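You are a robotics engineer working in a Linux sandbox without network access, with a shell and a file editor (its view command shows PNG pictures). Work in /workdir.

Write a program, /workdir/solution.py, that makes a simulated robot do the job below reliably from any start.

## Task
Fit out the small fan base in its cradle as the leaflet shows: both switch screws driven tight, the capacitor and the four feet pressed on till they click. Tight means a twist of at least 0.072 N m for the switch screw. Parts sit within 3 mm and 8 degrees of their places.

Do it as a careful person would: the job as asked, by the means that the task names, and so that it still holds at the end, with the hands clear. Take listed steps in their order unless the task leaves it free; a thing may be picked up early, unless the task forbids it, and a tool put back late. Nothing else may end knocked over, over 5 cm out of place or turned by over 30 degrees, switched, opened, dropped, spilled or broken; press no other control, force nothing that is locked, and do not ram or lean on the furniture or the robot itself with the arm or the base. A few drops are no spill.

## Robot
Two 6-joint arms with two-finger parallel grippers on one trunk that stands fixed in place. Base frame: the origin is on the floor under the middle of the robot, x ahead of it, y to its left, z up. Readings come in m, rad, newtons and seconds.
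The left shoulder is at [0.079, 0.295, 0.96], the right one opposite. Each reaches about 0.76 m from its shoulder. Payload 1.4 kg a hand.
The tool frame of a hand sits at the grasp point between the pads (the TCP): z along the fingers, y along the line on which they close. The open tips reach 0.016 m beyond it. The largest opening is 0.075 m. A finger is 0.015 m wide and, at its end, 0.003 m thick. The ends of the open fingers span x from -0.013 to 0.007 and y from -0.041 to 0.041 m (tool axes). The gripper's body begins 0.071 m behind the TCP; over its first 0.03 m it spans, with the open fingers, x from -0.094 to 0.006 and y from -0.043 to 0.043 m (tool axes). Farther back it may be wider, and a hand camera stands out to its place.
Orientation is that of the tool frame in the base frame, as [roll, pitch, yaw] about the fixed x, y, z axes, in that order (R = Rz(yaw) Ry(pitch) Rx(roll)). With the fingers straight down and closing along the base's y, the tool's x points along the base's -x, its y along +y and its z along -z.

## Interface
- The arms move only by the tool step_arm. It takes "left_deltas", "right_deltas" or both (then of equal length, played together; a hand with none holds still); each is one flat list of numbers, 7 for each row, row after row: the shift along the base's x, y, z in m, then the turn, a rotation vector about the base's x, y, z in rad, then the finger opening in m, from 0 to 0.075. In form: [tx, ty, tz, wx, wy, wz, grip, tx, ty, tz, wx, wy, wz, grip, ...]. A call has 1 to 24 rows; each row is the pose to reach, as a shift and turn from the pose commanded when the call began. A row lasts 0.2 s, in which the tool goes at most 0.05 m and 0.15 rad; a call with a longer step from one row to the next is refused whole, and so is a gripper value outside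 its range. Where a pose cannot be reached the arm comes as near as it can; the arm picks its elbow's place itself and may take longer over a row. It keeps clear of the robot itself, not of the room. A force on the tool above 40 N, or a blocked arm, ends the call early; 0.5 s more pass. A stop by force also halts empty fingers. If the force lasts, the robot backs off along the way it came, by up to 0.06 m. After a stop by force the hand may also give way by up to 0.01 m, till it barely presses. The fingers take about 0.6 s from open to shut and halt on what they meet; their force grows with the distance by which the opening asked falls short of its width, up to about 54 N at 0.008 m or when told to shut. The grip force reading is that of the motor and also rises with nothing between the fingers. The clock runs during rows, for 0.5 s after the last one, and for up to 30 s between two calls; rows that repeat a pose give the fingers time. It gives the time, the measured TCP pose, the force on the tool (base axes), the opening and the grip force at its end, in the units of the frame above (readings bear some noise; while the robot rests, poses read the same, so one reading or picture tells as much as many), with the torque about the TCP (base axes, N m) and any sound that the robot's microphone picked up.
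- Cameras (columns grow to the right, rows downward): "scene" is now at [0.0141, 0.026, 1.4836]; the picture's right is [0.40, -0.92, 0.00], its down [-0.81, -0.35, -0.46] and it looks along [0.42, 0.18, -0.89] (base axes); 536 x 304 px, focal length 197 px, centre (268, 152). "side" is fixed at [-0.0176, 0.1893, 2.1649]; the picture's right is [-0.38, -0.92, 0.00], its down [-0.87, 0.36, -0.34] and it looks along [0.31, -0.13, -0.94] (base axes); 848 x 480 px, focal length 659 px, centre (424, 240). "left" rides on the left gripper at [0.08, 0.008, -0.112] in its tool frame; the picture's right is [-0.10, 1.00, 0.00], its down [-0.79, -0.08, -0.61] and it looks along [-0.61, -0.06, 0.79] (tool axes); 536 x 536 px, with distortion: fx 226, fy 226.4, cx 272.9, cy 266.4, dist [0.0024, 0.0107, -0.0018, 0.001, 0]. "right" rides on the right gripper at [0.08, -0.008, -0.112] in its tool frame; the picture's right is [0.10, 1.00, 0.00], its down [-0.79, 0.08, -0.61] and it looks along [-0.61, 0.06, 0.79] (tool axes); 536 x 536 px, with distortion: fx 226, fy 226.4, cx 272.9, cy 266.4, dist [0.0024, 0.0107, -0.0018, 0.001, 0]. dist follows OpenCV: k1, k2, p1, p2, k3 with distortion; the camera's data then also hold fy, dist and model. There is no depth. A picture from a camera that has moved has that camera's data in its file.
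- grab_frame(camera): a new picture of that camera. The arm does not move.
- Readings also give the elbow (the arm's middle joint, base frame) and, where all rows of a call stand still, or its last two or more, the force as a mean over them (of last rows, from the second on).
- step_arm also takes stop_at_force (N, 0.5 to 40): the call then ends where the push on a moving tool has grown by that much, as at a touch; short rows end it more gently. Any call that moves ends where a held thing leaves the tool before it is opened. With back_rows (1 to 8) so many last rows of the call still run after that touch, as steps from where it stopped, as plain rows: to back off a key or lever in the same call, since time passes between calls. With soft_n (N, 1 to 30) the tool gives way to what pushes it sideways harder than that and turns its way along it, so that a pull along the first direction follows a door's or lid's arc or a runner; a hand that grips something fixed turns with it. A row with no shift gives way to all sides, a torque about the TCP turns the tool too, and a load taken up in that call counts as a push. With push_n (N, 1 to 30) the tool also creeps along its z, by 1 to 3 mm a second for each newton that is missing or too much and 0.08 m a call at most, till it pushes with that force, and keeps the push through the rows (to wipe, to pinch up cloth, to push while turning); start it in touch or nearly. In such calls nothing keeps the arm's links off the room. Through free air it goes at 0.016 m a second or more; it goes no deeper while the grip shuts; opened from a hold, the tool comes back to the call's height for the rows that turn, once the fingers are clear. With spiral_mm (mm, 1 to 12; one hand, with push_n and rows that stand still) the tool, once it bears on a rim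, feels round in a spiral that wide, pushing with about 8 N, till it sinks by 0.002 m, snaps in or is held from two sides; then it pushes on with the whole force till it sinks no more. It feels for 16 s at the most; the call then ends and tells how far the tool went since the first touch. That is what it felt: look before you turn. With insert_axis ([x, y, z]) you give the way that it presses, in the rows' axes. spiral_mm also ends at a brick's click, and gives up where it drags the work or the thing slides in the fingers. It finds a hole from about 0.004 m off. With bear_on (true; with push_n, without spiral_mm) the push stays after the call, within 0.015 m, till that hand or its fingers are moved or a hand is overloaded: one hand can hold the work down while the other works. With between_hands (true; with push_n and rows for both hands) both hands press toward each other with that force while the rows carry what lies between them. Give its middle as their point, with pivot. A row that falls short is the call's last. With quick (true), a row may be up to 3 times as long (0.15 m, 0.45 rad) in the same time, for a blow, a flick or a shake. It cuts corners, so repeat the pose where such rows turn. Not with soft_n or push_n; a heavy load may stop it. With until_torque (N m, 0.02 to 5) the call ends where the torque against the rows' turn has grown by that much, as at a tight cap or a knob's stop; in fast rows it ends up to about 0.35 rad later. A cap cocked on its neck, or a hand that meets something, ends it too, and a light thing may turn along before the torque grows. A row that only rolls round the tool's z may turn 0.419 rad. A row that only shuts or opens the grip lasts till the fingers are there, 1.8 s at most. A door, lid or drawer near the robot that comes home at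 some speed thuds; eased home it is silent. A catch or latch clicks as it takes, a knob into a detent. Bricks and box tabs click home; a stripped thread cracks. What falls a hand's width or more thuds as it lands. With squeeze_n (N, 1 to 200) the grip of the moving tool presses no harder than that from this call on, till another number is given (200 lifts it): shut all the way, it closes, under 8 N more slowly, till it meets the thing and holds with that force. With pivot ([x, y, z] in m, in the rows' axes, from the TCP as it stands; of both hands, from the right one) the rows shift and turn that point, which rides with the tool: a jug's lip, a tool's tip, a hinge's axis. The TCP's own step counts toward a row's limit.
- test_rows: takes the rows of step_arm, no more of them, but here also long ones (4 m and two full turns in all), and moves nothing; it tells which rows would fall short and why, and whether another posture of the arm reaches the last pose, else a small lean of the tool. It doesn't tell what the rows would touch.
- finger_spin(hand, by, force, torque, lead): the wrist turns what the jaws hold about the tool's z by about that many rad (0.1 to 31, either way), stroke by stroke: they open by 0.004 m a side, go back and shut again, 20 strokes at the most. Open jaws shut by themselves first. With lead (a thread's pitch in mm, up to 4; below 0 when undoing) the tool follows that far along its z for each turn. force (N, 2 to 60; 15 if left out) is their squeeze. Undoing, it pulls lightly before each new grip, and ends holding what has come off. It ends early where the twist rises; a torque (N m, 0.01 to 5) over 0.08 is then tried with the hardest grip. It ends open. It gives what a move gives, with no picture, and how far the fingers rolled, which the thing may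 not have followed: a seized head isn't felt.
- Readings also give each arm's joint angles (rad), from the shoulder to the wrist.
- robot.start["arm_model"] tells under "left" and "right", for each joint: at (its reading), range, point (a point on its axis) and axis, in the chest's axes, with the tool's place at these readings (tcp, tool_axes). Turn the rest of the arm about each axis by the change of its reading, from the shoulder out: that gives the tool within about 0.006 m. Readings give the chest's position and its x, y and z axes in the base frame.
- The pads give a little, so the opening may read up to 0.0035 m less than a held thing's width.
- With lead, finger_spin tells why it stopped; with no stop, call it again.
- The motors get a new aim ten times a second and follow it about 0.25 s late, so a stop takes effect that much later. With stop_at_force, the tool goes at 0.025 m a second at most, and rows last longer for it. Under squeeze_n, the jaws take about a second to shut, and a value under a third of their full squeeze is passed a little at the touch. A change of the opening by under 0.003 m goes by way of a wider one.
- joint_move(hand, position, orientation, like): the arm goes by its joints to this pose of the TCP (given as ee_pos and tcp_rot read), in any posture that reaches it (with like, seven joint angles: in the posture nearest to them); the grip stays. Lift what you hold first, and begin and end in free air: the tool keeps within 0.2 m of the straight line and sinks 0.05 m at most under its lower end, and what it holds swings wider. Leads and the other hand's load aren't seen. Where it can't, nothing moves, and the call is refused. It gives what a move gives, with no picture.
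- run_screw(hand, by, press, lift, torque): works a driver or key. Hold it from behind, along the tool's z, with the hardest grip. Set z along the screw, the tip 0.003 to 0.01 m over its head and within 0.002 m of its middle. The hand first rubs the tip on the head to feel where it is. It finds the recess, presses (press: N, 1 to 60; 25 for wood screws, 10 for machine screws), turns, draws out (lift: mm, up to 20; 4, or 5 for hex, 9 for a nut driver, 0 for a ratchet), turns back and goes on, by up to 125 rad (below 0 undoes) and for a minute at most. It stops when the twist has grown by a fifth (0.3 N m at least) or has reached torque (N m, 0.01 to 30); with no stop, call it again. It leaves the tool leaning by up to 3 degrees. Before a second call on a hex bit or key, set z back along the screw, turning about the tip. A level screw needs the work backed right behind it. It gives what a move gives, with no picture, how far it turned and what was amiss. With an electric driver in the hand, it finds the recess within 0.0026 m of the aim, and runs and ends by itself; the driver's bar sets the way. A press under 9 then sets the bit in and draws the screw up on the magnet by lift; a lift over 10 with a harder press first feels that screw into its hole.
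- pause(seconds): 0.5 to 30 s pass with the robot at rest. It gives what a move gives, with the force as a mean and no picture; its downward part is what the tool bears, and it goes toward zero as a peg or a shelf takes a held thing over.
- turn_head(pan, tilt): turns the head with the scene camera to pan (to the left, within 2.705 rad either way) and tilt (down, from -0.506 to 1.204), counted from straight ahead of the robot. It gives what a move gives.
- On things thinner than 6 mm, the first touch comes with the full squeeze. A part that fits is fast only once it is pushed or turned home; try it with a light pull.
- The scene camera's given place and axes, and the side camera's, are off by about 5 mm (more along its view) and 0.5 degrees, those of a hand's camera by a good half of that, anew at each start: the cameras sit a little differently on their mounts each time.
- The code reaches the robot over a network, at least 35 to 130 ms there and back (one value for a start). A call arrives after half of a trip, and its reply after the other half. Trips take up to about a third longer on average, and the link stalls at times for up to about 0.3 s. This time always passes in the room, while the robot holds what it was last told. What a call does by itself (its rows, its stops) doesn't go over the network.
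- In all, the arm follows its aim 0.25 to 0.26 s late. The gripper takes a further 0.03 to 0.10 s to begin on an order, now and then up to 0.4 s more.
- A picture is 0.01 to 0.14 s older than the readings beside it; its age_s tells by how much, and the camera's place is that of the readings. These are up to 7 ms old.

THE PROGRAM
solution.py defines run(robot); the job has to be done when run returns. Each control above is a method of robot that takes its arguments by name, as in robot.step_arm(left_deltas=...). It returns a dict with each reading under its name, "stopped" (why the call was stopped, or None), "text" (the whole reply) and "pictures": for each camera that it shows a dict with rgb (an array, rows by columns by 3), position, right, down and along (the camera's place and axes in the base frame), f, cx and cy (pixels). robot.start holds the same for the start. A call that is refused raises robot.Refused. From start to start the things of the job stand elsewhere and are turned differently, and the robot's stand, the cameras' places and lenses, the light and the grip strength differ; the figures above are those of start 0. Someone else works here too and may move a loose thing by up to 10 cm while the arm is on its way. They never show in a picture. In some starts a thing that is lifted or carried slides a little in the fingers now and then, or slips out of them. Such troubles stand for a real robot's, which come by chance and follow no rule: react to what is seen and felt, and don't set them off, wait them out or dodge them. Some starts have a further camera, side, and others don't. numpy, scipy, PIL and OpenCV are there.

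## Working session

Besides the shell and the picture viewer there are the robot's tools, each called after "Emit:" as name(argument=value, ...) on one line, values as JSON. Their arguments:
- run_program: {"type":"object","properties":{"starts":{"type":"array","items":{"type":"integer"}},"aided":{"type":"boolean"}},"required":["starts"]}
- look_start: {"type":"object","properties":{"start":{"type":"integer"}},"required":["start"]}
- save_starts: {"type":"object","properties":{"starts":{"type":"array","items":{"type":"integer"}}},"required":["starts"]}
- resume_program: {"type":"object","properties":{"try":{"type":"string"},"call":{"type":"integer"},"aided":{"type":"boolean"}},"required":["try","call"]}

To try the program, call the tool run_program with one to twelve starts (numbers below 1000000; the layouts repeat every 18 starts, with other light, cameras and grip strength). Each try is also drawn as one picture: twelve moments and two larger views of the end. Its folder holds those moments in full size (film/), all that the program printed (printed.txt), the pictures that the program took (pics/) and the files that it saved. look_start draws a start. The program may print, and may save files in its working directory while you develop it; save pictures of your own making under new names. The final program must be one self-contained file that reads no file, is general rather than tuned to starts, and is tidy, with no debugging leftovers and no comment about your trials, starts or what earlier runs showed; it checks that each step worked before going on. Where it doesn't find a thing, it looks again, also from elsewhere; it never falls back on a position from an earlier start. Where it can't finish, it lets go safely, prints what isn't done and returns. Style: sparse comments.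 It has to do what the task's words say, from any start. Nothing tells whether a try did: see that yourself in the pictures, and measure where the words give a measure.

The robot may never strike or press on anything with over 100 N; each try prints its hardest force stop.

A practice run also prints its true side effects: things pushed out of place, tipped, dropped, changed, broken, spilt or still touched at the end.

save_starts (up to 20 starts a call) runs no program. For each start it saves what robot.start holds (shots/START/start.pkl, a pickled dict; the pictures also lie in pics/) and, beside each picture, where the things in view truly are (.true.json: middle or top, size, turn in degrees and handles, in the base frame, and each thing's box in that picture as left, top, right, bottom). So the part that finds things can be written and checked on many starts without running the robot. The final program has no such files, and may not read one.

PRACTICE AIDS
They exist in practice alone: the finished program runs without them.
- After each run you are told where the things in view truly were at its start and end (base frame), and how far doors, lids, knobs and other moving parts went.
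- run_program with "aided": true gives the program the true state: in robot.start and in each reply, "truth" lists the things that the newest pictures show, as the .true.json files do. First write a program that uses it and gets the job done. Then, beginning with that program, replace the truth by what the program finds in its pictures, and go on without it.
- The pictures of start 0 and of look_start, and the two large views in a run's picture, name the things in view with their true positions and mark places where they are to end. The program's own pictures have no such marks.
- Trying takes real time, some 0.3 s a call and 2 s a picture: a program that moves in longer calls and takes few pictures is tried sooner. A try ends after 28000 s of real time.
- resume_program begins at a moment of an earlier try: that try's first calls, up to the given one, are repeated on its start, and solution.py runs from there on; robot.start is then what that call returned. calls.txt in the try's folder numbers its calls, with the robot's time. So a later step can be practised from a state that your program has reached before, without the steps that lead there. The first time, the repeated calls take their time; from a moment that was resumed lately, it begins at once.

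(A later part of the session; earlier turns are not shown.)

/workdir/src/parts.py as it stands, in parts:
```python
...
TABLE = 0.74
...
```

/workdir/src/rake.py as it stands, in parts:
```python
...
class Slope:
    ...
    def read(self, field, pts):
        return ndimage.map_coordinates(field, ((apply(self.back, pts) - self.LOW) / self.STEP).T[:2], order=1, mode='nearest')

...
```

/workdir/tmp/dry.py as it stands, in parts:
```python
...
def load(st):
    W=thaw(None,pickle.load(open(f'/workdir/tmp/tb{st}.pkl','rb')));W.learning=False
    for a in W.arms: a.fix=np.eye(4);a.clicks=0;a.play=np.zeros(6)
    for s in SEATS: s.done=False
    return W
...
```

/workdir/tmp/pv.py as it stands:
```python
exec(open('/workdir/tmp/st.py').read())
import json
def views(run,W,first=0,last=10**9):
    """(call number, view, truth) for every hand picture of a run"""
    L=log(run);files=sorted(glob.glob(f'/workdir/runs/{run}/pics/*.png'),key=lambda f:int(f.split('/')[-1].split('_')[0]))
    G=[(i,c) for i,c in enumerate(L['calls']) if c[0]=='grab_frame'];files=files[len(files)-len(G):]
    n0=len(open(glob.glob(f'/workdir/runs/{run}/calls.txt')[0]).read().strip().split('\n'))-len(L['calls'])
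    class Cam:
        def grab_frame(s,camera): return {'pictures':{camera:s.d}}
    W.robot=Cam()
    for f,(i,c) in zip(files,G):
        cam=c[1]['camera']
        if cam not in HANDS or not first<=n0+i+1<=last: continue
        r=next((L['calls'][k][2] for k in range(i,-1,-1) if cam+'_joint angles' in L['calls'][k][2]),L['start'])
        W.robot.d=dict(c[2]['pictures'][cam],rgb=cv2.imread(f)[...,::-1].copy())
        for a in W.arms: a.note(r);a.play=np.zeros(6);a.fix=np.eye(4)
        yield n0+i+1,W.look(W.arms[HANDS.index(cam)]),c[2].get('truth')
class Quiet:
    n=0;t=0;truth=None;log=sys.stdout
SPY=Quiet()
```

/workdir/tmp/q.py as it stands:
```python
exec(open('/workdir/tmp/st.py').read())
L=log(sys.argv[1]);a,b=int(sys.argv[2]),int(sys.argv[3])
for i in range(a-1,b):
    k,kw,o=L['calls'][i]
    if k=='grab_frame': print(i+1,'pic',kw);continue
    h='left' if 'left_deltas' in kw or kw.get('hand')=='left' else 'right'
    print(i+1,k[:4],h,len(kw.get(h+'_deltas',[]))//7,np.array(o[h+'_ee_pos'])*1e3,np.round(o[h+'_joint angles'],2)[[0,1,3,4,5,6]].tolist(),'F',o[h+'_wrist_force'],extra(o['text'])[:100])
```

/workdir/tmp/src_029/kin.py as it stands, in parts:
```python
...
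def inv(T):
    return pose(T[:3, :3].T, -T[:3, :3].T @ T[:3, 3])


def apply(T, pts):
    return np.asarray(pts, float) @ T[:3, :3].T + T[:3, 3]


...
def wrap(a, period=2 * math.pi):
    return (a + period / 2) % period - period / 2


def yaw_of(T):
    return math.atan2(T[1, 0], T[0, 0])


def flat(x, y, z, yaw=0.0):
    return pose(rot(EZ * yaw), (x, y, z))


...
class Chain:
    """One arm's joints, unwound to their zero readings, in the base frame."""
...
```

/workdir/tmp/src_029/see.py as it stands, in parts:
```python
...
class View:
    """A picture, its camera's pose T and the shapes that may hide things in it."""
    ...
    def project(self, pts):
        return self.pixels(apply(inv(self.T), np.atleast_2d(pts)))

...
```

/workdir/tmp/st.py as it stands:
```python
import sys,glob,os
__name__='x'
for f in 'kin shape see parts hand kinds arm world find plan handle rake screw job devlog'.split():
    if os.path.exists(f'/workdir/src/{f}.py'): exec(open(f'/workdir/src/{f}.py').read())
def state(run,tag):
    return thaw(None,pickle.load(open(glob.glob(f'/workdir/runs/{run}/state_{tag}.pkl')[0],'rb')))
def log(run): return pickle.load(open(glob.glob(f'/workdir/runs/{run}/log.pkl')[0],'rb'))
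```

```bash
cd /workdir && grep -vE " search | push |draw |over |down along|confirm|CHECKP| feel| dip| shaken|gauge share 0.[6-9]" runs/032_start115/log.txt | sed -E 's/ +/ /g' | cut -c1-150 | sed -n 1,110p
```

```text
58 122s screw ways 2 score 81 lead 20.0 [ 0. 0. -1.] [([0.38, 0.117, 0.748], -125.0, 0)]
58 122s screw ways 2 score 103 lead 8.6 [ 0. 0. -1.] [([0.38, 0.117, 0.748], -125.0, 0)]
58 122s PATCH screw [-235. -23. 8.] -125.0 0 had [(array([-238.9, -20.4, 8. ]), 2), (array([-216. , -180.9, 8. ]), 2)]
58 122s PATCH screw [-218. -180. 8.] -150.0 0 had [(array([-238.9, -20.4, 8. ]), 2), (array([-216. , -180.9, 8. ]), 2)]
58 122s PATCH foot [ 69. -153. 8.] 56.0 58 had [(array([-158.5, -222. , 12.1]), 0), (array([ 67.9, -315.1, 9.1]), 2), (array([ 122.9, -147.1, 11.3]), 
58 122s stroke foot right cost -4.9 [-90.1 40. 135. 0. 3. 0. -94.3] ['foot']
73 149s take switch right q2 1.46 slack 24 room 7 off 0.4 n 3 [-0.2 -0.2 0.4 4.9 2. 6.9] gap 26.9 of 27.3 share 0.77 base 0.00
75 151s stroke foot right cost -4.6 [-90.1 40. 135. 8.6 3.2 0.2 -94.3] ['foot']
113 204s raked foot 2 [ 114.2 -165.5] [ 0.72 -0.02 0.75] [([0.729, -0.025, 0.75], 156.0, 90)]
113 204s stroke foot right cost -6.3 [-90.1 40. 150. 8.6 1.5 0.2 -97.2] ['foot']
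148 257s raked foot 0 [ 64.1 -156.7] [ 0.67 -0.02 0.75] [([0.684, -0.013, 0.748], 56.0, 58)]
163 284s set down [-3.9 10.8 5. ] [ 0.38 -0.1 0.75] [([0.393, -0.097, 0.755], -90.0, 4)]
163 284s STEP K real 312 s
163 284s STEP B real 1 s
163 284s move plate left cost 2.2 tilt 29 None 0.0 
174 301s take plate left q2 1.06 slack 24 room 12 off 0.7 n 2 [ 0.8 0. 0. 6.4 -7.2 -6.9] gap 46.9 of 48.0 share 0.75 base 0.39
186 312s aim 0.8 n 3 q2 1.06 [ 0.7 -0.1 6.6] aside [0. 0.]
191 316s stuck [0.7 2.4 1.4] xyz [-0.8 -0.7 1.7] base 0.00 TRUE [8, -1, 3] tilt 0
193 318s SLID share 0.85 was 0.30 n 265 [-0.7 0. 1.7 0.4 6.9 -0.2]
199 322s aim 1.0 n 3 q2 1.06 [ 0.1 -0.2 5.3] aside [0. 0.]
204 326s stuck [-0.3 1.5 -1.8] xyz [-0.8 0.4 1.6] base 0.00 TRUE [8, -1, 2] tilt 1
210 331s aim 0.9 n 2 q2 1.06 [ 0.3 -0.4 5.8] aside [-0.46 0.19]
212 333s IN plate attempt 2
216 337s check plate share 0.79 n 248 base 0.81 [-0.5 -0.3 1.2 3.5 15.5 5.4] TRUE [8, -1, 2] tilt 1
216 337s STEP 11 real 99 s
216 337s move foot right cost 6.7 tilt 36 1 0.0 
233 366s take foot right q2 0.66 slack 24 room 7 off 3.6 n 5 [ 4.3 0.3 -2.5 8.5 56.3 -3.4] gap 43.7 of 20.0 share 0.69 base 0.00
235 369s move foot right cost 10.8 tilt 36 1 0.0 
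261 398s take foot right q2 0.76 slack 24 room 7 off 2.9 n 10 [ 2.2 0.3 -3.2 0.3 14.5 20.2] gap 18.4 of 20.0 share 0.79 base 0.00
271 412s !! step_arm heard: thud
272 413s !! step_arm heard: thud
272 413s set down [-2.4 -1.8 -2.8] [0.36 0.06 0.75] [([0.456, -0.082, 0.752], -31.0, 0)]
272 413s move foot left cost 1.9 tilt 17 None 0.0 
310 504s move foot right cost 3.5 tilt 50 None 0.0 rough
350 551s !! step_arm stopped in row 3 (right hand): the force on the tool passed its limit at 40 N (the readings are from after the stop); the command
352 552s take foot right q2 0.56 slack 6 room 3 off 3.6 n 13 [ 2.4 -1.2 2.9 7. 22.2 0.4] gap 19.8 of 21.8 share 1.00 base 0.00
354 554s gauge pinched share 0.70 n 66 turn [236.4 -0. 181.9] [ 0.3 0. 1.4 1.3 10.2 -3. ]
363 569s set down [-1.2 -2.4 0.8] [ 0.41 -0.21 0.75] [([0.416, -0.213, 0.752], 135.0, 0)]
365 572s move foot left cost 2.8 tilt 36 None 0.0 
392 605s take foot left q2 0.87 slack 24 room 12 off 3.7 n 10 [ -3. 3.3 0.7 9.2 -16.7 5. ] gap 43.9 of 20.0 share 0.93 base 0.00
394 608s move foot left cost 4.1 tilt 48 None 0.0 
415 628s take foot left q2 1.08 slack 24 room 12 off 3.1 n 8 [ 2.2 -0.5 1.9 49.7 -53.6 0.3] gap 43.9 of 20.0 share 0.79 base 0.00
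417 631s move foot left cost 4.6 tilt 42 None 0.0 
434 650s take foot left q2 0.78 slack 24 room 11 off 8.0 n 6 [-7.2 2.9 -4.3 17.7 5.6 8.9] gap 43.9 of 20.0 share 0.97 base 0.00
436 653s move foot right cost 4.4 tilt 13 0 0.0 
450 678s take foot right q2 1.47 slack 24 room 12 off 0.4 n 3 [ 0.1 -0.1 -0.3 -6.1 -13.8 -0.3] gap 18.4 of 20.0 share 0.85 base 0.00
460 692s set down [-4.5 0.1 -1.7] [0.36 0.06 0.75] [([0.374, 0.058, 0.752], 90.0, 0)]
460 692s move foot left cost 2.6 tilt 36 None 0.0 
488 729s take foot left q2 1.14 slack 24 room 12 off 2.3 n 10 [ -2.7 0.6 0.5 33. -12.7 2.2] gap 18.4 of 20.0 share 0.97 base 0.00
526 762s aim 2.7 n 8 q2 0.83 [ 2.5 0.2 17.3] aside [0. 0.]
528 764s SLID share 0.80 was 0.47 n 66 [ 0.1 -0.2 0.7 -2.6 21.6 1.1]
535 772s stuck [-14.9 -2.9 -34.7] xyz [2.9 0.2 7.8] base 0.80 TRUE [11, 0, 8] tilt 1
553 786s aim 4.8 n 8 q2 0.91 [ 4.2 0.1 20.6] aside [0. 0.]
571 800s aim 9.4 n 8 q2 0.88 [ 7.1 -1.1 25.9] aside [-0.46 0.19]
589 814s aim 1.4 n 8 q2 0.89 [ 1.6 -0.4 14.3] aside [ 0.5 -0.5]
590 815s !! step_arm heard: snap
591 815s IN foot attempt 3
594 820s STEP 12 real 736 s
594 820s move foot right cost 11.1 tilt 54 0 0.0 
632 868s take foot right q2 0.89 slack 9 room 3 off 0.8 n 12 [ -0.2 0.4 0.9 -0.2 -28.9 3.4] gap 0.0 of 20.0 share 0.54 base 0.00
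634 871s move foot left cost 3.3 tilt 54 None 0.0 rough
677 930s take foot left q2 0.55 slack 6 room 1 off 16.8 n 13 [-18.6 -2.6 -3.7 14.5 -11.7 -0.7] gap 25.3 of 20.0 share 0.28 base 0.00
679 934s move foot right cost 4.3 tilt 48 None 0.0 rough
687 961s move foot right cost 8.1 tilt 48 None 0.0 
713 997s take foot right q2 0.82 slack 9 room 2 off 1.0 n 9 [ 1. -0.4 0.2 4.9 -14.3 -2. ] gap 18.4 of 20.0 share 0.67 base 0.00
725 1015s set down [-3.4 0.7 -4.8] [0.45 0. 0.75] [([0.467, -0.002, 0.752], -64.0, 0)]
725 1015s move foot left cost 3.9 tilt 48 None 0.0 
743 1044s take foot left q2 1.97 slack 24 room 12 off 1.0 n 5 [-0.9 -0.1 -0.3 18.3 12.7 10.7] gap 18.4 of 20.0 share 0.95 base 0.00
781 1076s aim 3.2 n 8 q2 0.96 [ 1.6 -0.7 12.1] aside [0. 0.]
799 1090s aim 1.8 n 8 q2 0.93 [ 0.4 -0.4 12.4] aside [0. 0.]
802 1094s !! step_arm heard: snap
802 1094s IN foot attempt 1
805 1098s STEP 13 real 443 s
805 1098s move foot left cost 0.3 tilt 12 None 0.0 
823 1119s take foot left q2 1.17 slack 24 room 12 off 1.0 n 6 [-0.8 0.2 0.3 19.8 19. 3.8] gap 18.4 of 20.0 share 0.88 base 0.00
853 1146s aim 3.9 n 5 q2 1.03 [ 3.8 -0.6 20.7] aside [0. 0.]
867 1158s aim 9.1 n 6 q2 1.00 [ 8. -2.2 29.1] aside [0. 0.]
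877 1166s aim 6.7 n 4 q2 1.06 [ 5.6 -1.7 24.4] aside [-0.46 0.19]
895 1181s aim 5.4 n 8 q2 1.00 [ 5.1 -1.6 17.8] aside [ 0.5 -0.5]
907 1191s aim 7.4 n 5 q2 1.01 [ 5.8 -0.9 19.5] aside [-0.33 0.8 ]
913 1202s SLID share 0.79 was 0.49 n 48 [ 0.3 -0.3 -2. 3.8 18.2 0.8]
945 1227s aim 7.8 n 8 q2 1.00 [ 6.8 -2.4 24.3] aside [0. 0.]
957 1236s aim 6.8 n 5 q2 1.04 [ 6.6 -1.4 25.2] aside [0.19 0.46]
973 1248s aim 5.1 n 7 q2 1.00 [ 4.3 -1.7 19.7] aside [-0.5 -0.5]
983 1256s aim 4.3 n 4 q2 0.99 [ 2.7 -1. 11.9] aside [0.8 0.33]
995 1266s aim 14.2 n 5 q2 0.92 [10.9 -3.4 31.8] aside [-1. 0.]
1013 1280s aim 9.1 n 8 q2 0.94 [ 9. -3.1 27.4] aside [ 1. -0.4]
1025 1289s aim 5.8 n 5 q2 0.99 [ 3.9 -0.9 25.3] aside [-0.87 0.87]
1037 1309s set down [1.9 3.5 0.6] [0.37 0.06 0.75] [([0.382, 0.063, 0.752], 147.0, 0)]
1037 1309s move foot left cost 0.3 tilt 12 None 0.0 
1053 1329s take foot left q2 1.50 slack 24 room 12 off 0.7 n 5 [ 0.2 0.4 0.4 12.7 1.1 7.8] gap 18.4 of 20.0 share 0.86 base 0.00
1077 1350s CAP
```

```bash
cd /workdir && ls shots | head -50 | tr '\n' ' '; cat tmp/far.py | head -30; cat tmp/o2.py; cat tmp/dry.py
```

```text
0 1 10 11 12 13 14 15 16 17 2 3 4 5 6 7 8 9 exec(open('/workdir/tmp/st.py').read())
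best={}
for d in sorted(glob.glob('/workdir/runs/0[23]*_start*/state_survey.pkl')):
    run=d.split('/')[-2];best.setdefault(int(run.split('start')[1])%18,[]).append(run)
for st in range(18):
  for run in best.get(st,[])[-1:]:
    W=state(run,'survey')
    for a in W.arms: a.fix=np.eye(4)
    out=[]
    for t in W.things:
        if 'block' in t.name or t.name=='driver': continue
        c=[(grip_costs(W,a,t,t.T,0.009)[0]+t.kind.grips[2]).min() for a in W.arms]
        if min(c)>5: out.append('%s%s %s'%(t.name,np.round(apply(inv(W.base),t.at)[:2]*1e3).astype(int),np.round(c,1)))
    print(st,run,np.round(W.base[:2,3]*1e3),'; '.join(out),flush=True)
exec(open('/workdir/tmp/pv.py').read())
SHORT={'ballast weight':'weight','cord grommet':'grommet','piano switch':'switch','push-in foot':'foot','run capacitor':'capacitor','switch screw':'screw','terminal block':'terminal','vented base plate':'plate','yellow cross screwdriver':'driver'}
for run in sys.argv[1:]:
    t0=time.time()
    W=state(run,'survey');W.things=[];n1=pickle.load(open(f'runs/{run}/state_survey.pkl','rb'))['n'];W.clutter=None
    for a in W.arms: a.tint,a.tint_doubt=np.array([0.12,-0.23]),0.4
    V=[];TR=[]
    for n,v,tr in views(run,W,0,n1):
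        V.append(v)
        for t in tr or []:
            if 'centre' in t and not any(o['name']==t['name'] and np.linalg.norm(np.subtract(o['centre'],t['centre']))<0.004 for o in TR): TR.append(t)
    want={name:NUMBER.get(name,1) for name in KINDS}
    seen=[s for v in V for s in study(W,v,list(want))]
    F=agree(seen,want)
    print(run,len(V),'views %.0f s'%(time.time()-t0),'missing',[n for n in want if sum(s.name==n for s in F)<want[n]])
    b=[t for t in TR if t['name']=='small fan base'];M=W.base@inv(flat(b[0]['centre'][0],b[0]['centre'][1],TABLE,yaw_of(W.base)+wrap(math.radians(b[0]['yaw']+90)-yaw_of(W.base),math.pi))) if b else np.eye(4)
    for s in F:
        c=[(np.linalg.norm((apply(M,t['centre'])-s.at)[:2]),t) for t in TR if SHORT.get(t['name'],t['name'].replace('piano ',''))==s.name]
        d,t=min(c,key=lambda x:x[0]) if c else (9,None)
        if t is not None and (d>0.006 or s.name=='plate' or s.merit<5): print('   ',s.name,s.rest,'merit %.1f'%s.merit,'d %.1f'%(d*1e3),'dz %.1f'%((s.at[2]-t['centre'][2])*1e3),'tilt %.1f/%s'%(np.degrees(np.arccos(s.T[2,2])),t['tilt']),'yaw %.1f'%np.degrees(wrap(yaw_of(s.T)-math.radians(t['yaw']+90)-yaw_of(M),math.pi)))
    print('    plates',[(round(float(s.score),2),np.round(s.at*1e3).astype(int).tolist()) for s in seen if s.name=='plate'])
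# dry run on a true bench with a perfect kinematic robot and blind cameras
exec(open('/workdir/tmp/st.py').read())
import time
class Dry:
    Refused=KeyError
    def __init__(s): s.n=0;s.t=0;s.truth=None;s.log=sys.stdout
def load(st):
    W=thaw(None,pickle.load(open(f'/workdir/tmp/tb{st}.pkl','rb')));W.learning=False
    for a in W.arms: a.fix=np.eye(4);a.clicks=0;a.play=np.zeros(6)
    for s in SEATS: s.done=False
    return W
SPY=Dry();cv2.imwrite=lambda *a:0
def note(a,q): a.q=np.array(q);a.sent=a.chain.fk(a.q);a.reply={'stopped':None,'text':'',a.name+'_ft_torque':[0,0,0]};SPY.n+=1
def follow(a,path,grip=None,**k): note(a,path[-1]);a.gap=a.gap if a.load else a.grip;return True
def settle(a,goal,w,offset=0,tries=0): note(a,a.solve(shifted(goal(),EZ*(np.ravel(offset*np.ones(6))[2]*0.002)))[0]);return 0
def dip(a,d,f=0,at=None): note(a,a.solve(shifted(a.tool(),-EZ*d*(not FEEL[0] or d>0.0035)))[0]);a.clicks+=f>15
FEEL=[0];_feel=Fitting.feel
def feel(s): FEEL[0]=1;_feel(s);FEEL[0]=0
Fitting.feel=feel
def shake(a,path,*k): note(a,path[-1])
def fingers(a,g): a.grip=g;a.gap=g if g else WIDTH[0]
WIDTH=[0.022];Arm.follow,Arm.settle,Arm.dip,Arm.shake,Arm.fingers=follow,settle,dip,shake,fingers
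PIC=pickle.load(open('/workdir/runs/017_start50/log.pkl','rb'))['start']['pictures']
class Cam:
    def grab_frame(s,camera): return {'pictures':{camera:dict(PIC[camera],rgb=np.full((536,536,3),128,np.uint8))}}
_take=take
def take(b,m,t): WIDTH[0]=m.width-0.0015;r=_take(b,m,t);WIDTH[0]=0.022;return r
_confirm=confirm
def confirm(b,v,t):
    T=t.T;r=_confirm(b,v,t);t.T=T;v.arm.fix=np.eye(4);return None if r is None else True
def recover(b,t,n,v=()): t.T=shifted(t.T,(n-t.at)*(1,1,0))
_gauge=gauge
def gauge(v): _gauge(v);return True
_sits=sits
BAD=[int(os.environ.get('BAD',0))]
def sits(v,t): _sits(v,t);BAD[0]-=1;return BAD[0]<0
_sight=Driving.sight
Driving.sight=lambda s,*a:(_sight(s,*a),True)[1]
if __name__=='x' and len(sys.argv)>2:
    W=load(int(sys.argv[1]));W.robot=Cam();checkpoint=lambda *a:0
    steps(W,eval(sys.argv[2]))
```

```bash
cd /workdir && cat > tmp/stat.py <<'E'
exec(open('/workdir/tmp/st.py').read())
import json,collections
A=collections.defaultdict(list)
for st in range(18):
    seen={}
    for f in glob.glob(f'/workdir/shots/{st}/**/*.true.json',recursive=True):
        d=json.load(open(f)); d=d if isinstance(d,list) else d.get('things',d)
        for t in d:
            if 'centre' in t or 'middle' in t: seen[(t['name'],tuple(np.round(t.get('centre',t.get('middle')),2)))]=t
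    if st==0: print(list(seen.values())[:2])
    b=[t for t in seen.values() if t['name']=='small fan base']
    if not b: print(st,'no base');continue
    b=b[0];yaw=math.radians(b['yaw']+90);yaw=wrap(yaw,math.pi) if abs(wrap(yaw,math.pi))<1.2 else yaw
    B=flat(*b['centre'][:2],TABLE,yaw)
    for t in seen.values(): A[t['name']].append((st,*(apply(inv(B),t['centre'])*1e3),t.get('tilt',-1)))
for n,v in A.items():
    v=np.array(v);print('%-28s n %2d x %4.0f..%4.0f y %4.0f..%4.0f'%(n,len(v),v[:,1].min(),v[:,1].max(),v[:,2].min(),v[:,2].max()),'tilts',collections.Counter(v[:,4].astype(int).tolist()).most_common(5))
print([ (st,int(min(r[1] for v in A.values() for r in v if r[0]==st))) for st in range(18)])
E
python tmp/stat.py; cat tmp/pv.py | head -30
```

```text
[{'name': 'red piano key', 'centre': [0.424, 0.286, 0.753], 'size': [0.019, 0.023, 0.026], 'yaw': 80.0, 'tilt': 0, 'foot_top_z': [0.74, 0.766], 'box': [307, 208, 319, 224]}, {'name': 'white piano key', 'centre': [0.444, 0.33, 0.753], 'size': [0.019, 0.023, 0.026], 'yaw': -173.0, 'tilt': 0, 'foot_top_z': [0.74, 0.766], 'box': [331, 216, 345, 231]}]
0 no base
1 no base
3 no base
4 no base
5 no base
7 no base
8 no base
9 no base
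10 no base
11 no base
12 no base
13 no base
14 no base
15 no base
16 no base
17 no base
red piano key                n  2 x -228..-185 y  -74.. 140 tilts [(0, 2)]
white piano key              n  2 x -138..-128 y   94.. 292 tilts [(0, 2)]
yellow piano key             n  2 x -185..-120 y -208.. 191 tilts [(0, 2)]
blue piano key               n  2 x -153.. 106 y   43.. 142 tilts [(0, 2)]
piano switch                 n  2 x -147..-146 y  -89.. 250 tilts [(0, 2)]
ballast weight               n  2 x -113..  75 y -300..-161 tilts [(0, 2)]
terminal block               n  2 x -147.. -33 y -322..-313 tilts [(0, 2)]
cord grommet                 n  2 x -123.. -53 y   24.. 135 tilts [(0, 2)]
vented base plate            n  2 x   12..  39 y  286.. 306 tilts [(6, 1), (5, 1)]
switch screw                 n  2 x -223..  27 y -254..-193 tilts [(0, 2)]
run capacitor                n  2 x -184..-131 y -237..-221 tilts [(0, 2)]
push-in foot                 n  8 x -219.. 127 y -386..  85 tilts [(0, 8)]
small fan base               n  2 x    0..   0 y   -0..   0 tilts [(0, 2)]
exec(open('/workdir/tmp/st.py').read())
import json
def views(run,W,first=0,last=10**9):
    """(call number, view, truth) for every hand picture of a run"""
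    L=log(run);files=sorted(glob.glob(f'/workdir/runs/{run}/pics/*.png'),key=lambda f:int(f.split('/')[-1].split('_')[0]))
    G=[(i,c) for i,c in enumerate(L['calls']) if c[0]=='grab_frame'];files=files[len(files)-len(G):]
    n0=len(open(glob.glob(f'/workdir/runs/{run}/calls.txt')[0]).read().strip().split('\n'))-len(L['calls'])
    class Cam:
        def grab_frame(s,camera): return {'pictures':{camera:s.d}}
    W.robot=Cam()
    for f,(i,c) in zip(files,G):
        cam=c[1]['camera']
        if cam not in HANDS or not first<=n0+i+1<=last: continue
        r=next((L['calls'][k][2] for k in range(i,-1,-1) if cam+'_joint angles' in L['calls'][k][2]),L['start'])
        W.robot.d=dict(c[2]['pictures'][cam],rgb=cv2.imread(f)[...,::-1].copy())
        for a in W.arms: a.note(r);a.play=np.zeros(6);a.fix=np.eye(4)
        yield n0+i+1,W.look(W.arms[HANDS.index(cam)]),c[2].get('truth')
class Quiet:
    n=0;t=0;truth=None;log=sys.stdout
SPY=Quiet()Traceback (most recent call last):
  File "/workdir/tmp/stat.py", line 18, in <module>
    print([ (st,int(min(r[1] for v in A.values() for r in v if r[0]==st))) for st in range(18)])
                    ~~~^^^^^^^^^^^^^^^^^^^^^^^^^^^^^^^^^^^^^^^^^^^^^^^^^
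ValueError: min() iterable argument is empty
```

```bash
cd /workdir && cat > tmp/stat.py <<'E'
exec(open('/workdir/tmp/st.py').read())
import collections
best={}
for d in sorted(glob.glob('/workdir/runs/0[23]*_start*/state_survey.pkl')):
    run=d.split('/')[-2];best.setdefault(int(run.split('start')[1])%18,[]).append(run)
A=collections.defaultdict(list);TRUTH={}
for st in range(18):
  for run in best.get(st,[])[::-1]:
    if not os.path.exists(f'runs/{run}/log.pkl'): continue
    L=log(run);d=pickle.load(open(f'runs/{run}/state_survey.pkl','rb'));seen=[]
    for T in [L['start'].get('truth')]+[c[2].get('truth') for c in L['calls'][:d['n']]]:
        for t in T or []:
            if 'centre' in t and not any(o['name']==t['name'] and np.linalg.norm(np.subtract(o['centre'],t['centre']))<0.004 for o in seen): seen.append(t)
    b=[t for t in seen if t['name']=='small fan base']
    if not b: continue
    b=b[0];y=yaw_of(d['base']);B=flat(b['centre'][0],b['centre'][1],TABLE,y+wrap(math.radians(b['yaw']+90)-y,math.pi))
    for t in seen: A[t['name']].append((st,*(apply(inv(B),t['centre'])*1e3),t.get('tilt',-1)))
    TRUTH[st]=(B,seen);break
pickle.dump(TRUTH,open('tmp/truth18.pkl','wb'))
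for n,v in A.items():
    v=np.array(v);print('%-28s n %2d x %4.0f..%4.0f y %4.0f..%4.0f'%(n,len(v),v[:,1].min(),v[:,1].max(),v[:,2].min(),v[:,2].max()),'tilts',collections.Counter(v[:,4].astype(int).tolist()).most_common(5))
print([ (st,int(min(r[1] for v in A.values() for r in v if r[0]==st))) for st in TRUTH])
E
python tmp/stat.py
```

```text
red piano key                n 17 x -228.. 131 y -128.. 320 tilts [(0, 17)]
white piano key              n 17 x -231.. -95 y  -48.. 292 tilts [(0, 17)]
yellow piano key             n 17 x -210.. 116 y -278.. 302 tilts [(0, 17)]
blue piano key               n 17 x -219.. 106 y   -6.. 248 tilts [(0, 17)]
piano switch                 n 17 x -224..-123 y -143.. 250 tilts [(0, 17)]
ballast weight               n 17 x -186.. 120 y -334.. -20 tilts [(0, 17)]
terminal block               n 17 x -190.. 124 y -357..-128 tilts [(0, 17)]
cord grommet                 n 17 x -201..  96 y   24.. 302 tilts [(0, 17)]
vented base plate            n 17 x  -22..  49 y  220.. 310 tilts [(0, 9), (6, 4), (5, 3), (4, 1)]
switch screw                 n 34 x -235.. 137 y -364.. 126 tilts [(0, 32), (78, 2)]
run capacitor                n 17 x -234..  86 y -359..  28 tilts [(0, 17)]
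push-in foot                 n 68 x -219.. 128 y -396.. 149 tilts [(0, 65), (58, 1), (90, 1), (180, 1)]
rocker switch                n 10 x -145..-145 y -608..-608 tilts [(0, 10)]
brass thumb nut              n 14 x -161..   5 y  435.. 435 tilts [(0, 14)]
motor rotor                  n 13 x -125..-125 y  530.. 530 tilts [(0, 13)]
small fan base               n 17 x    0..   0 y   -0..   0 tilts [(0, 17)]
plate rest                   n 12 x  -21..  54 y  209.. 225 tilts [(0, 12)]
parts block                  n 16 x  -35.. -26 y -249..-225 tilts [(0, 16)]
yellow cross screwdriver     n 16 x   58.. 161 y -320..-273 tilts [(1, 16)]
tool block                   n 10 x   58.. 154 y -319..-275 tilts [(0, 10)]
three-pin socket             n 13 x  -75.. -75 y -390..-390 tilts [(0, 13)]
leaflet                      n  5 x  247.. 260 y   -8..   8 tilts [(0, 5)]
fan regulator                n  5 x -130..-130 y -465..-465 tilts [(0, 5)]
fuse base                    n  3 x -145..-145 y -545..-545 tilts [(0, 3)]
capacitor socket             n  1 x    5..   5 y -420..-420 tilts [(0, 1)]
bulb holder                  n  3 x   85..  85 y -425..-425 tilts [(0, 3)]
black bearing cap            n  5 x -210..-210 y  540.. 540 tilts [(0, 5)]
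[(0, -204), (1, -207), (2, -228), (3, -217), (4, -219), (5, -209), (6, -219), (7, -235), (8, -223), (9, -230), (10, -225), (11, -224), (13, -234), (14, -226), (15, -220), (16, -218), (17, -213)]
```

```bash
cd /workdir && cat > tmp/edge.py <<'E'
exec(open('/workdir/tmp/st.py').read())
T=pickle.load(open('tmp/truth18.pkl','rb'))
for st,(B,seen) in T.items():
    o=[(t['name'],np.round(apply(inv(B),t['centre'])*1e3).tolist(),t['tilt']) for t in seen if t.get('tilt',0)>10]
    if o: print(st,o)
ims=[]
for st in (7,2,3,13):
    S=pickle.load(open(f'shots/{st}/start.pkl','rb'));v=View(S['pictures']['scene']);B=T[st][0]
    im=cv2.resize(v.rgb[...,::-1],None,fx=1.5,fy=1.5,interpolation=cv2.INTER_CUBIC)
    for x,c in ((-0.24,(0,0,255)),(-0.27,(0,255,0)),(-0.30,(255,0,0))):
        for p in v.project(apply(B,[(x,y,0) for y in np.arange(-0.5,0.5,0.03)])): cv2.circle(im,tuple(int(a*1.5) for a in p),1,c,-1)
    ims.append(im)
cv2.imwrite('tmp/v.png',np.vstack([np.hstack(ims[:2]),np.hstack(ims[2:])]))
E
python tmp/edge.py
```

```text
7 [('push-in foot', [69.0, -153.0, 8.0], 58), ('push-in foot', [68.0, -315.0, 10.0], 90)]
8 [('switch screw', [-160.0, -285.0, 3.0], 78)]
10 [('push-in foot', [-61.0, -130.0, 12.0], 180)]
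17 [('switch screw', [-90.0, -127.0, 3.0], 78)]
```

View /workdir/tmp/v.png

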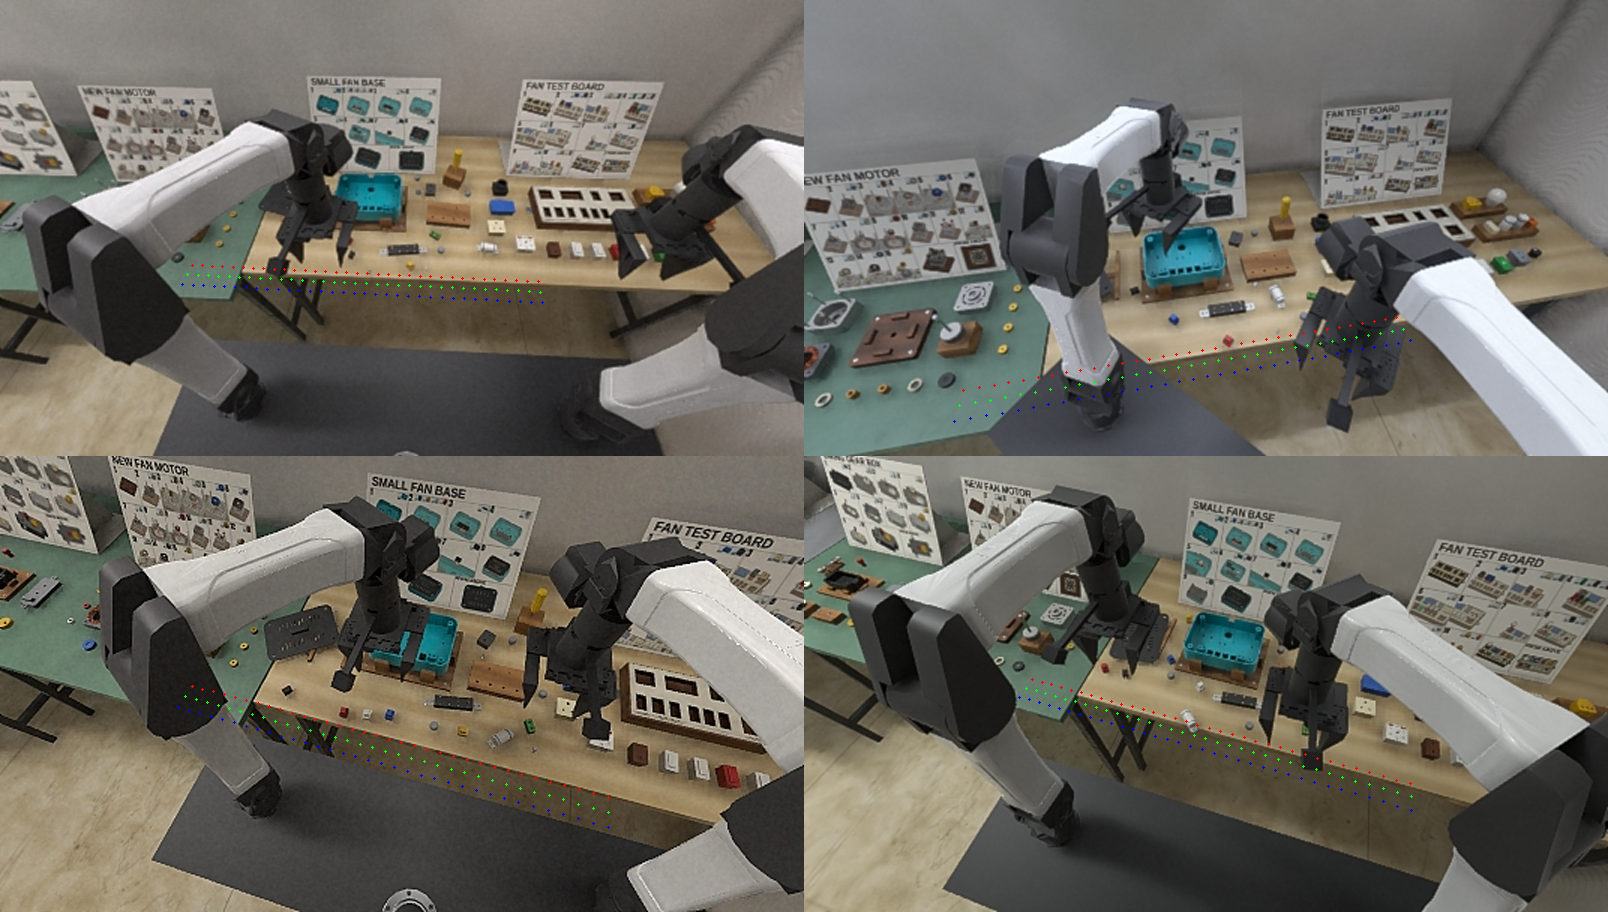

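```bash
cd /workdir && grep -vE " search | push |draw |over |down along|CHECKP| feel| dip| shaken|gauge share 0.[6-9]" runs/032_start119/log.txt | sed -E 's/ +/ /g' | cut -c1-140 | sed -n 1,75p
```

```text
46 88s screw ways 0 score 85 lead 6.6 [0. 0. 1.] [([0.291, 0.157, 0.748], 52.0, 0)]
46 88s screw ways 0 score 92 lead 13.9 [0. 0. 1.] [([0.291, 0.157, 0.748], 52.0, 0)]
46 88s stroke foot left cost -4.5 [-74.3 50. 0. 0. 0. 0.1 -45.9] ['foot']
50 106s confirm switch share 0.84 presence 0.99 base 0.89 [-0.58 -0.03 0.09]
61 114s take switch left q2 1.46 slack 9 room 4 off 0.8 n 3 [ 0.6 -0.5 -0.8 -5.4 -6.5 -0.8] gap 26.9 of 27.3 share 0.77 base 0.00
63 115s stroke foot left cost -4.3 [-74.3 50. 0. 0. 0. 0.3 -45.9] ['foot']
64 119s !! step_arm stopped in row 10 (left hand): the held thing left the tool; the commanded pose is now the measured one
64 119s DROPPED
78 135s stroke foot left cost -4.5 [-74.3 50. 0. 0. 0. 0.1 -45.9] ['foot']
78 135s stroke foot left cost -4.5 [-74.3 50. 0. 0. 0. 0.1 -45.9] ['foot']
78 135s stroke foot left cost -4.5 [-74.3 50. 0. 0. 0. 0.1 -45.9] ['foot']
78 135s stroke foot left cost -4.5 [-74.3 50. 0. 0. 0. 0.1 -45.9] ['foot']
78 135s stroke foot left cost -4.5 [-74.3 50. 0. 0. 0. 0.1 -45.9] ['foot']
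78 135s stroke foot left cost -4.5 [-74.3 50. 0. 0. 0. 0.1 -45.9] ['foot']
78 135s stroke foot left cost -4.5 [-74.3 50. 0. 0. 0. 0.1 -45.9] ['foot']
78 135s stroke foot left cost -4.5 [-74.3 50. 0. 0. 0. 0.1 -45.9] ['foot']
78 135s STEP K real 90 s
78 135s move foot left cost 2.4 tilt 27 None 0.0 rough
83 156s confirm foot share 0.93 presence 1.00 base 0.97 [-0.53 0.23 -0.16]
111 181s take foot left q2 0.49 slack 24 room 7 off 0.7 n 10 [-0.7 -0.3 0.4 1.7 11.7 -6.1] gap 18.1 of 20.2 share 0.00 base 0.71
113 183s gauge pinched share 0.87 n 69 turn [ 45.7 0. -22.2] [-1.7 0.2 2.2 10.5 41.1 -6.3]
125 199s !! step_arm heard: thud
126 200s !! step_arm heard: thud
126 200s set down [ 28.2 -36.7 131.7] [ 0.32 -0.03 0.75] [([0.325, -0.044, 0.75], -65.0, 90)]
127 205s not arrived [ 17.2 24.4 -163. 108.7 -18.4 43.3]
133 213s STEP B real 115 s
133 213s move plate left cost 0.5 tilt 6 None 0.0 
136 223s confirm plate share 0.81 presence 1.00 base 0.00 [ 0.6 2. -0.1]
142 229s take plate left q2 0.92 slack 24 room 12 off 0.6 n 1 [ 0. -0.1 -0.6 -1. 14.6 -3.1] gap 13.0 of 14.0 share 0.51 base 0.00
153 242s aim 0.8 n 2 q2 1.16 [0.8 0.4 6.1] aside [0. 0.]
158 246s stuck [ 5.1 -6.3 1.9] xyz [-0.3 0.3 1.6] base 0.83 TRUE [-7, 7, 2] tilt 1
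164 250s SLID share 0.88 was 0.51 n 182 [ -0.7 -0. 1.3 -14.5 -6.8 -2.7]
170 254s aim 0.9 n 5 q2 1.18 [0.9 0. 5.4] aside [0. 0.]
174 258s IN plate attempt 1
178 263s check plate share 0.75 n 224 base 1.00 [0.3 0.5 1.6 3.8 5. 0.3] TRUE [-7, 7, 0] tilt 0
178 263s STEP 11 real 96 s
178 263s move foot left cost 0.5 tilt 18 None 0.0 
180 272s confirm foot share 0.94 presence 0.99 base 0.00 [ 1. -0.5 0.1]
192 280s take foot left q2 1.29 slack 24 room 12 off 0.5 n 4 [-0.3 -0.2 0.3 2.6 -6.9 5.6] gap 18.4 of 20.0 share 0.94 base 0.00
214 298s aim 0.8 n 3 q2 0.88 [ 1.6 0.1 15.7] aside [0. 0.]
219 303s !! step_arm heard: snap
219 303s IN foot attempt 0
222 307s STEP 12 real 92 s
222 307s move foot left cost 9.8 tilt 54 2 0.0 
223 324s not arrived [ 7.6 -130.1 -85.4 192.4 -14.9 -5.1]
225 326s not arrived [ 8.6 -129.7 -84.2 186.3 -11.3 -5.7]
226 326s move foot left cost 10.2 tilt 36 2 0.0 
226 326s winding
229 348s confirm foot share 0.55 presence 0.97 base 0.00 [-0.1 -1. -0.4]
235 354s take foot left q2 0.94 slack 24 room 7 off 0.7 n 1 [-0.2 0.2 -0.8 -4.5 9.3 -4.3] gap 20.1 of 20.0 share 0.47 base 0.00
237 355s gauge share 0.49 n 68 base 0.00 [-0.3 0.7 -0.2 4.6 -0.1 3.4]
237 355s regauge share 0.37 n 57 [ 8.4 0.1 0.5 0.2 -590.7 0.2]
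245 370s set down [ 0.6 -0.7 3.3] [0.41 0.44 0.75] [([0.394, 0.44, 0.75], 150.0, 90)]
245 370s move foot left cost 3.4 tilt 24 1 0.0 
247 384s confirm foot share 0.25 presence 0.22 base 0.00 [-0.26 -0.97 -0.1 ]
251 390s move foot left cost 3.5 tilt 0 1 0.0 
253 403s confirm foot share 0.98 presence 1.00 base 0.00 [ 3.2 2.3 -2.7]
266 412s take foot left q2 1.69 slack 9 room 4 off 0.7 n 4 [ 0.3 -0.2 0.7 -2.4 12.6 -0.8] gap 18.5 of 20.0 share 0.89 base 0.00
276 428s set down [-6.1 2.1 -2.1] [0.4 0.45 0.75] [([0.395, 0.45, 0.748], -8.0, 58)]
276 428s move foot left cost 1.4 tilt 29 None 0.0 
279 439s confirm foot share 0.98 presence 0.98 base 0.00 [ 1.3 -0. -2.3]
287 445s take foot left q2 1.77 slack 24 room 8 off 0.7 n 2 [-0.4 0.5 0.4 -5.6 -3.3 -1.7] gap 18.3 of 20.0 share 0.97 base 0.00
322 474s aim 1.3 n 8 q2 1.00 [ 0.3 0. 15.1] aside [0. 0.]
325 478s !! step_arm heard: snap
326 478s IN foot attempt 0
329 482s STEP 13 real 314 s
329 482s move foot left cost 0.3 tilt 12 None 0.0 
331 490s confirm foot share 0.05 presence 0.00 base 0.00 [ 3.2 -1.2 0. ]
371 584s EXC the foot is not to be found
371 584s STEP 14 real 128 s
371 584s move foot right cost 1.3 tilt 30 None 0.0 
373 589s confirm foot share 0.95 presence 1.00 base 0.00 [-3.9 -0.2 -0. ]
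407 612s take foot right q2 1.21 slack 24 room 6 off 7.5 n 15 [ 4.1 -6.8 -2.6 -14.5 6.4 16.7] gap 43.7 of 20.0 share 0.98 base 0.00
409 615s move foot right cost 2.0 tilt 36 None 0.0 
411 620s confirm foot share 0.97 presence 1.00 base 0.00 [2.2 0.6 0.1]
```

```bash
cd /workdir && grep -vE " search | push |draw |over |down along|CHECKP| feel| dip| shaken|gauge share 0.[6-9]" runs/032_start114/log.txt | sed -E 's/ +/ /g' | cut -c1-140 | sed -n 1,24p
```

```text
48 95s screw ways 2 score 89 lead 19.9 [ 0. 0. -1.] [([0.542, -0.064, 0.748], 177.0, 0)]
48 95s screw ways 2 score 91 lead 13.5 [ 0. 0. -1.] [([0.638, 0.118, 0.748], 164.0, 0)]
48 95s PATCH screw [ 27. -254. 8.] 177.0 0 had [(array([ 29.5, -254. , 8. ]), 2), (array([125.6, -70.9, 8. ]), 2)]
48 95s PATCH screw [123. -72. 8.] 164.0 0 had [(array([ 29.5, -254. , 8. ]), 2), (array([125.6, -70.9, 8. ]), 2)]
48 95s stroke screw right cost -4.6 [-106.2 50. 165. 0. 0.3 0.2 -51.5] ['screw']
48 95s move switch left cost 3.0 tilt 12 0 0.0 
51 111s confirm switch share 0.97 presence 0.99 base 0.00 [0.3 1.6 0.6]
55 115s take switch left q2 1.77 slack 24 room 7 off 0.6 n 0 [ 0.3 -0.7 -0.1 -6.6 -7.9 -5.2] gap 26.9 of 27.3 share 0.96 base 0.00
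65 130s set down [-4.2 0.9 0.4] [0.35 0.07 0.75] [([0.355, 0.063, 0.751], -31.0, 0)]
69 145s confirm switch share 0.92 presence 0.98 base 0.00 [3.2 4.4 1.2]
78 151s take switch right q2 1.21 slack 24 room 6 off 0.8 n 2 [-0.1 -0.2 1.1 8.5 2.6 1.9] gap 26.9 of 27.3 share 0.83 base 0.00
80 153s stroke screw right cost -4.6 [-106.2 50. -180. 8.6 0.1 0.4 -51.5] ['screw']
112 201s screw ways 1 score 56 lead 5.9 [-0. -0.98 0.17] [([0.624, 0.064, 0.743], 170.0, 78)]
117 216s screw ways 1 score 56 lead 6.0 [-0. -0.98 0.17] [([0.624, 0.064, 0.743], 170.0, 78)]
122 230s screw ways 1 score 87 lead 14.1 [-0. -0.98 0.17] [([0.624, 0.064, 0.743], 170.0, 78)]
122 230s raked screw 1 [ 108.8 -126.2] [0.63 0.08 0.74] [([0.624, 0.064, 0.743], 170.0, 78)]
122 230s stroke screw right cost -5.4 [-106.2 50. 165. 0. 0.3 0. -57.1] ['screw']
164 290s screw ways 1 score 53 lead 5.7 [-0.7 -0.7 0.17] [([0.603, 0.034, 0.743], -48.0, 78)]
167 297s screw ways 1 score 79 lead 8.3 [-0.7 -0.7 0.17] [([0.603, 0.034, 0.743], -48.0, 78)]
167 297s raked screw 1 [ 86.6 -157.7] [0.6 0.04 0.74] [([0.603, 0.034, 0.743], -48.0, 78)]
182 321s set down [ 9.6 20.6 21.6] [ 0.35 -0.1 0.75] [([0.357, -0.109, 0.751], 79.0, 0)]
182 321s STEP K real 394 s
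182 321s move switch left cost 0.8 tilt 12 None 0.0 
186 333s confirm switch share 0.31 presence 0.74 base 0.00 [ 3.9 -0.9 0.4]
```

```bash
cd /workdir && python tmp/q.py 032_start119 113 128; python tmp/q.py 032_start119 222 226;  python tmp/q.py 032_start114 168 182; python - <<'E'
exec(open('/workdir/tmp/st.py').read())
L=log('032_start119');c=Chain(L['start'],'left');print(c.lo.round(2).tolist(),c.hi.round(2).tolist(),np.round(c.P,3).tolist(),c.wrist.round(3).tolist(),c.wrist_in_tool.round(3).tolist())
print(L['calls'][222][2]['text'][:1500])
E
```

```text
113 pic {'camera': 'left'}
114 step left 15 [289.1  23.4 799.8] [0.96, 0.42, 2.08, 0.36, 1.92, 0.78] F [2.8, -3.1, 0.3] 
115 step left 4 [289.4  22.6 800. ] [0.96, 0.42, 2.08, 0.36, 1.92, 0.78] F [3.6, -3.3, 1.3] 
116 pic {'camera': 'left'}
117 step left 3 [297.6  14.8 819.3] [0.95, 0.39, 2.04, 0.4, 1.92, 0.79] F [-0.3, -0.5, -2.7] 
118 step left 3 [302.1   9.1 835.6] [0.95, 0.36, 2.01, 0.43, 1.92, 0.79] F [-0.5, -0.5, -4.6] 
119 step left 3 [305.3   4.7 847.5] [0.95, 0.34, 1.98, 0.46, 1.92, 0.8] F [0.2, -0.1, -2.6] 
120 step left 3 [307.2   0.3 857.7] [0.95, 0.34, 1.95, 0.49, 1.92, 0.8] F [-0.3, -0.6, -3.0] 
121 step left 3 [311.2  -4.4 872.8] [0.95, 0.33, 1.89, 0.56, 1.92, 0.8] F [-0.1, 0.4, -3.4] 
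122 step left 3 [315.5 -10.6 888.7] [0.95, 0.33, 1.82, 0.62, 1.92, 0.8] F [-1.0, 1.1, -1.6] 
123 step left 3 [320.5 -17.1 905.2] [0.95, 0.33, 1.76, 0.67, 1.92, 0.8] F [-2.0, 2.9, 0.0] 
124 step left 5 [329.4 -28.9 934.9] [0.95, 0.32, 1.66, 0.73, 1.92, 0.8] F [-0.4, -1.2, -1.0] 
125 step left 2 [337.4 -39.9 964. ] [0.95, 0.32, 1.56, 0.79, 1.92, 0.8] F [-1.1, 0.4, -2.3] heard: thud
126 step left 6 [ 344.9  -44.6 1029.7] [0.94, 0.32, 1.32, 0.97, 1.92, 0.8] F [-0.7, -0.8, -3.0] heard: thud
127 step left 21 [ 244.4  540.6 1113.8] [-0.93, -0.08, 1.39, 1.31, 1.55, 0.04] F [2.9, 1.0, 2.1] 
128 join left 0 [ 244.5  540.3 1113.6] [-0.93, -0.08, 1.39, 1.31, 1.55, 0.04] F [0.2, 0.2, 0.3] 
222 step left 5 [570.8 269.1 864.5] [-0.12, 1.04, 0.81, 1.3, 1.27, 1.67] F [-1.9, 0.5, -2.1] 
223 step left 22 [307.9 -49.  871.1] [1.2, 0.81, 1.25, 1.31, 2.47, 1.78] F [0.5, -2.2, 2.3] 
224 join left 0 [307.9 -50.  871. ] [1.2, 0.81, 1.25, 1.31, 2.48, 1.78] F [1.3, 2.4, -0.9] 
225 step left 4 [308.4 -50.  870.8] [1.2, 0.81, 1.25, 1.31, 2.48, 1.78] F [0.6, -3.0, 1.7] 
226 join left 0 [308.1 -49.9 870.9] [1.2, 0.81, 1.25, 1.31, 2.48, 1.78] F [0.1, 0.4, 0.1] 
168 step left 24 [ 310.1  547.3 1072. ] [-0.8, -0.0, 1.52, 1.06, 1.57, 0.11] F [3.0, 3.1, 3.0] 
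169 step left 3 [ 234.4  548.  1083.6] [-0.96, -0.11, 1.55, 1.2, 1.57, 0.0] F [2.8, 3.0, 3.9] 
170 step right 16 [ 326.8 -171.4  781.7] [0.18, 0.42, 2.26, 0.52, 1.35, 1.78] F [-0.1, -0.6, 3.8] 
171 step right 3 [ 344.6 -157.6  778. ] [0.18, 0.46, 2.26, 0.41, 1.27, 1.79] F [-1.9, -1.2, 9.9] 
172 pic {'camera': 'right'}
173 step right 3 [ 345.3 -157.3  778.3] [0.18, 0.46, 2.26, 0.4, 1.27, 1.79] F [-1.2, 0.4, 4.6] 
174 step right 3 [ 345.2 -157.   778.3] [0.18, 0.46, 2.26, 0.4, 1.27, 1.79] F [-0.2, -1.0, 4.0] 
175 step right 3 [ 345.4 -157.   778.3] [0.18, 0.46, 2.26, 0.4, 1.27, 1.79] F [-0.7, 0.1, 4.3] 
176 step right 3 [ 345.3 -157.1  778.1] [0.18, 0.46, 2.26, 0.4, 1.27, 1.79] F [0.7, -0.5, 4.0] 
177 step right 3 [ 344.  -154.1  778.9] [0.18, 0.46, 2.26, 0.4, 1.25, 1.79] F [-2.8, 0.5, 7.0] 
178 step right 3 [ 343.8 -151.4  779.3] [0.18, 0.47, 2.26, 0.4, 1.23, 1.79] F [-2.6, 0.3, 4.8] 
179 step right 3 [ 344.3 -148.3  779. ] [0.18, 0.48, 2.26, 0.39, 1.21, 1.79] F [-3.0, -0.2, 4.7] 
180 step right 5 [ 344.8 -148.1  779.4] [0.18, 0.48, 2.26, 0.39, 1.2, 1.79] F [0.0, 1.6, -0.2] 
181 step right 2 [ 344.7 -147.9  779.4] [0.18, 0.48, 2.26, 0.39, 1.2, 1.79] F [0.5, -0.2, -1.1] 
182 step right 5 [ 347.2 -147.1  811.4] [0.18, 0.38, 2.23, 0.5, 1.2, 1.79] F [-0.5, 0.2, -3.1] 
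[-2.58, -1.54, 0.03, -1.54, 0.03, -2.06] [3.02, 2.06, 3.05, 1.54, 3.11, 2.06] [[0.06, 0.3, 0.919], [0.08, 0.3, 0.96], [0.08, 0.3, 1.224], [0.02, 0.3, 1.469], [-0.019, 0.3, 1.543], [0.02, 0.265, 1.543]] [0.02, 0.3, 1.543] [-0.044, -0.0, -0.166]
t: 324.1
left_ee_pos: [0.3079, -0.049, 0.8711]
left_tcp_rot: [3.026, 0.92, -2.729]
left_wrist_force: [0.5, -2.2, 2.3]
left_ft_torque: [0.08, 0.17, -0.01]
left_finger_gap: 0.0294
left_grasp_force: 0.1
left_joint angles: [1.199, 0.813, 0.0, 1.251, 1.314, 2.473, 1.782]
left_elbow: [0.1371, 0.1029, 1.1411]
left hand out of reach, approached as far as the arm can: row 19 (row 19: the arm would meet the robot's body; short by 0.01 m and 0.017 rad)
right_ee_pos: [0.2422, -0.5491, 1.0888]
right_tcp_rot: [3.121, 0.53, 2.182]
right_wrist_force: [0.1, -0.1, -0.2]
right_ft_torque: [-0.03, 0.02, -0.08]
right_finger_gap: 0.0197
right_grasp_force: 0.1
right_joint angles: [-0.949, -0.108, 0.0, 1.529, 1.189, 1.555, 0.009]
right_elbow: [0.0549, -0.2932, 1.2219]
left joints allow a turn about the tool's z of: [0.0, -0.175]
chest position: [-0.0, -0.0001, 0.96]
chest axes: [[1.0, 0.0, 0.0], [0.0, 1.0, 0.0], [0.0, 0.0, 1.0]]
head pan, tilt: [0.209, 1.045]
```

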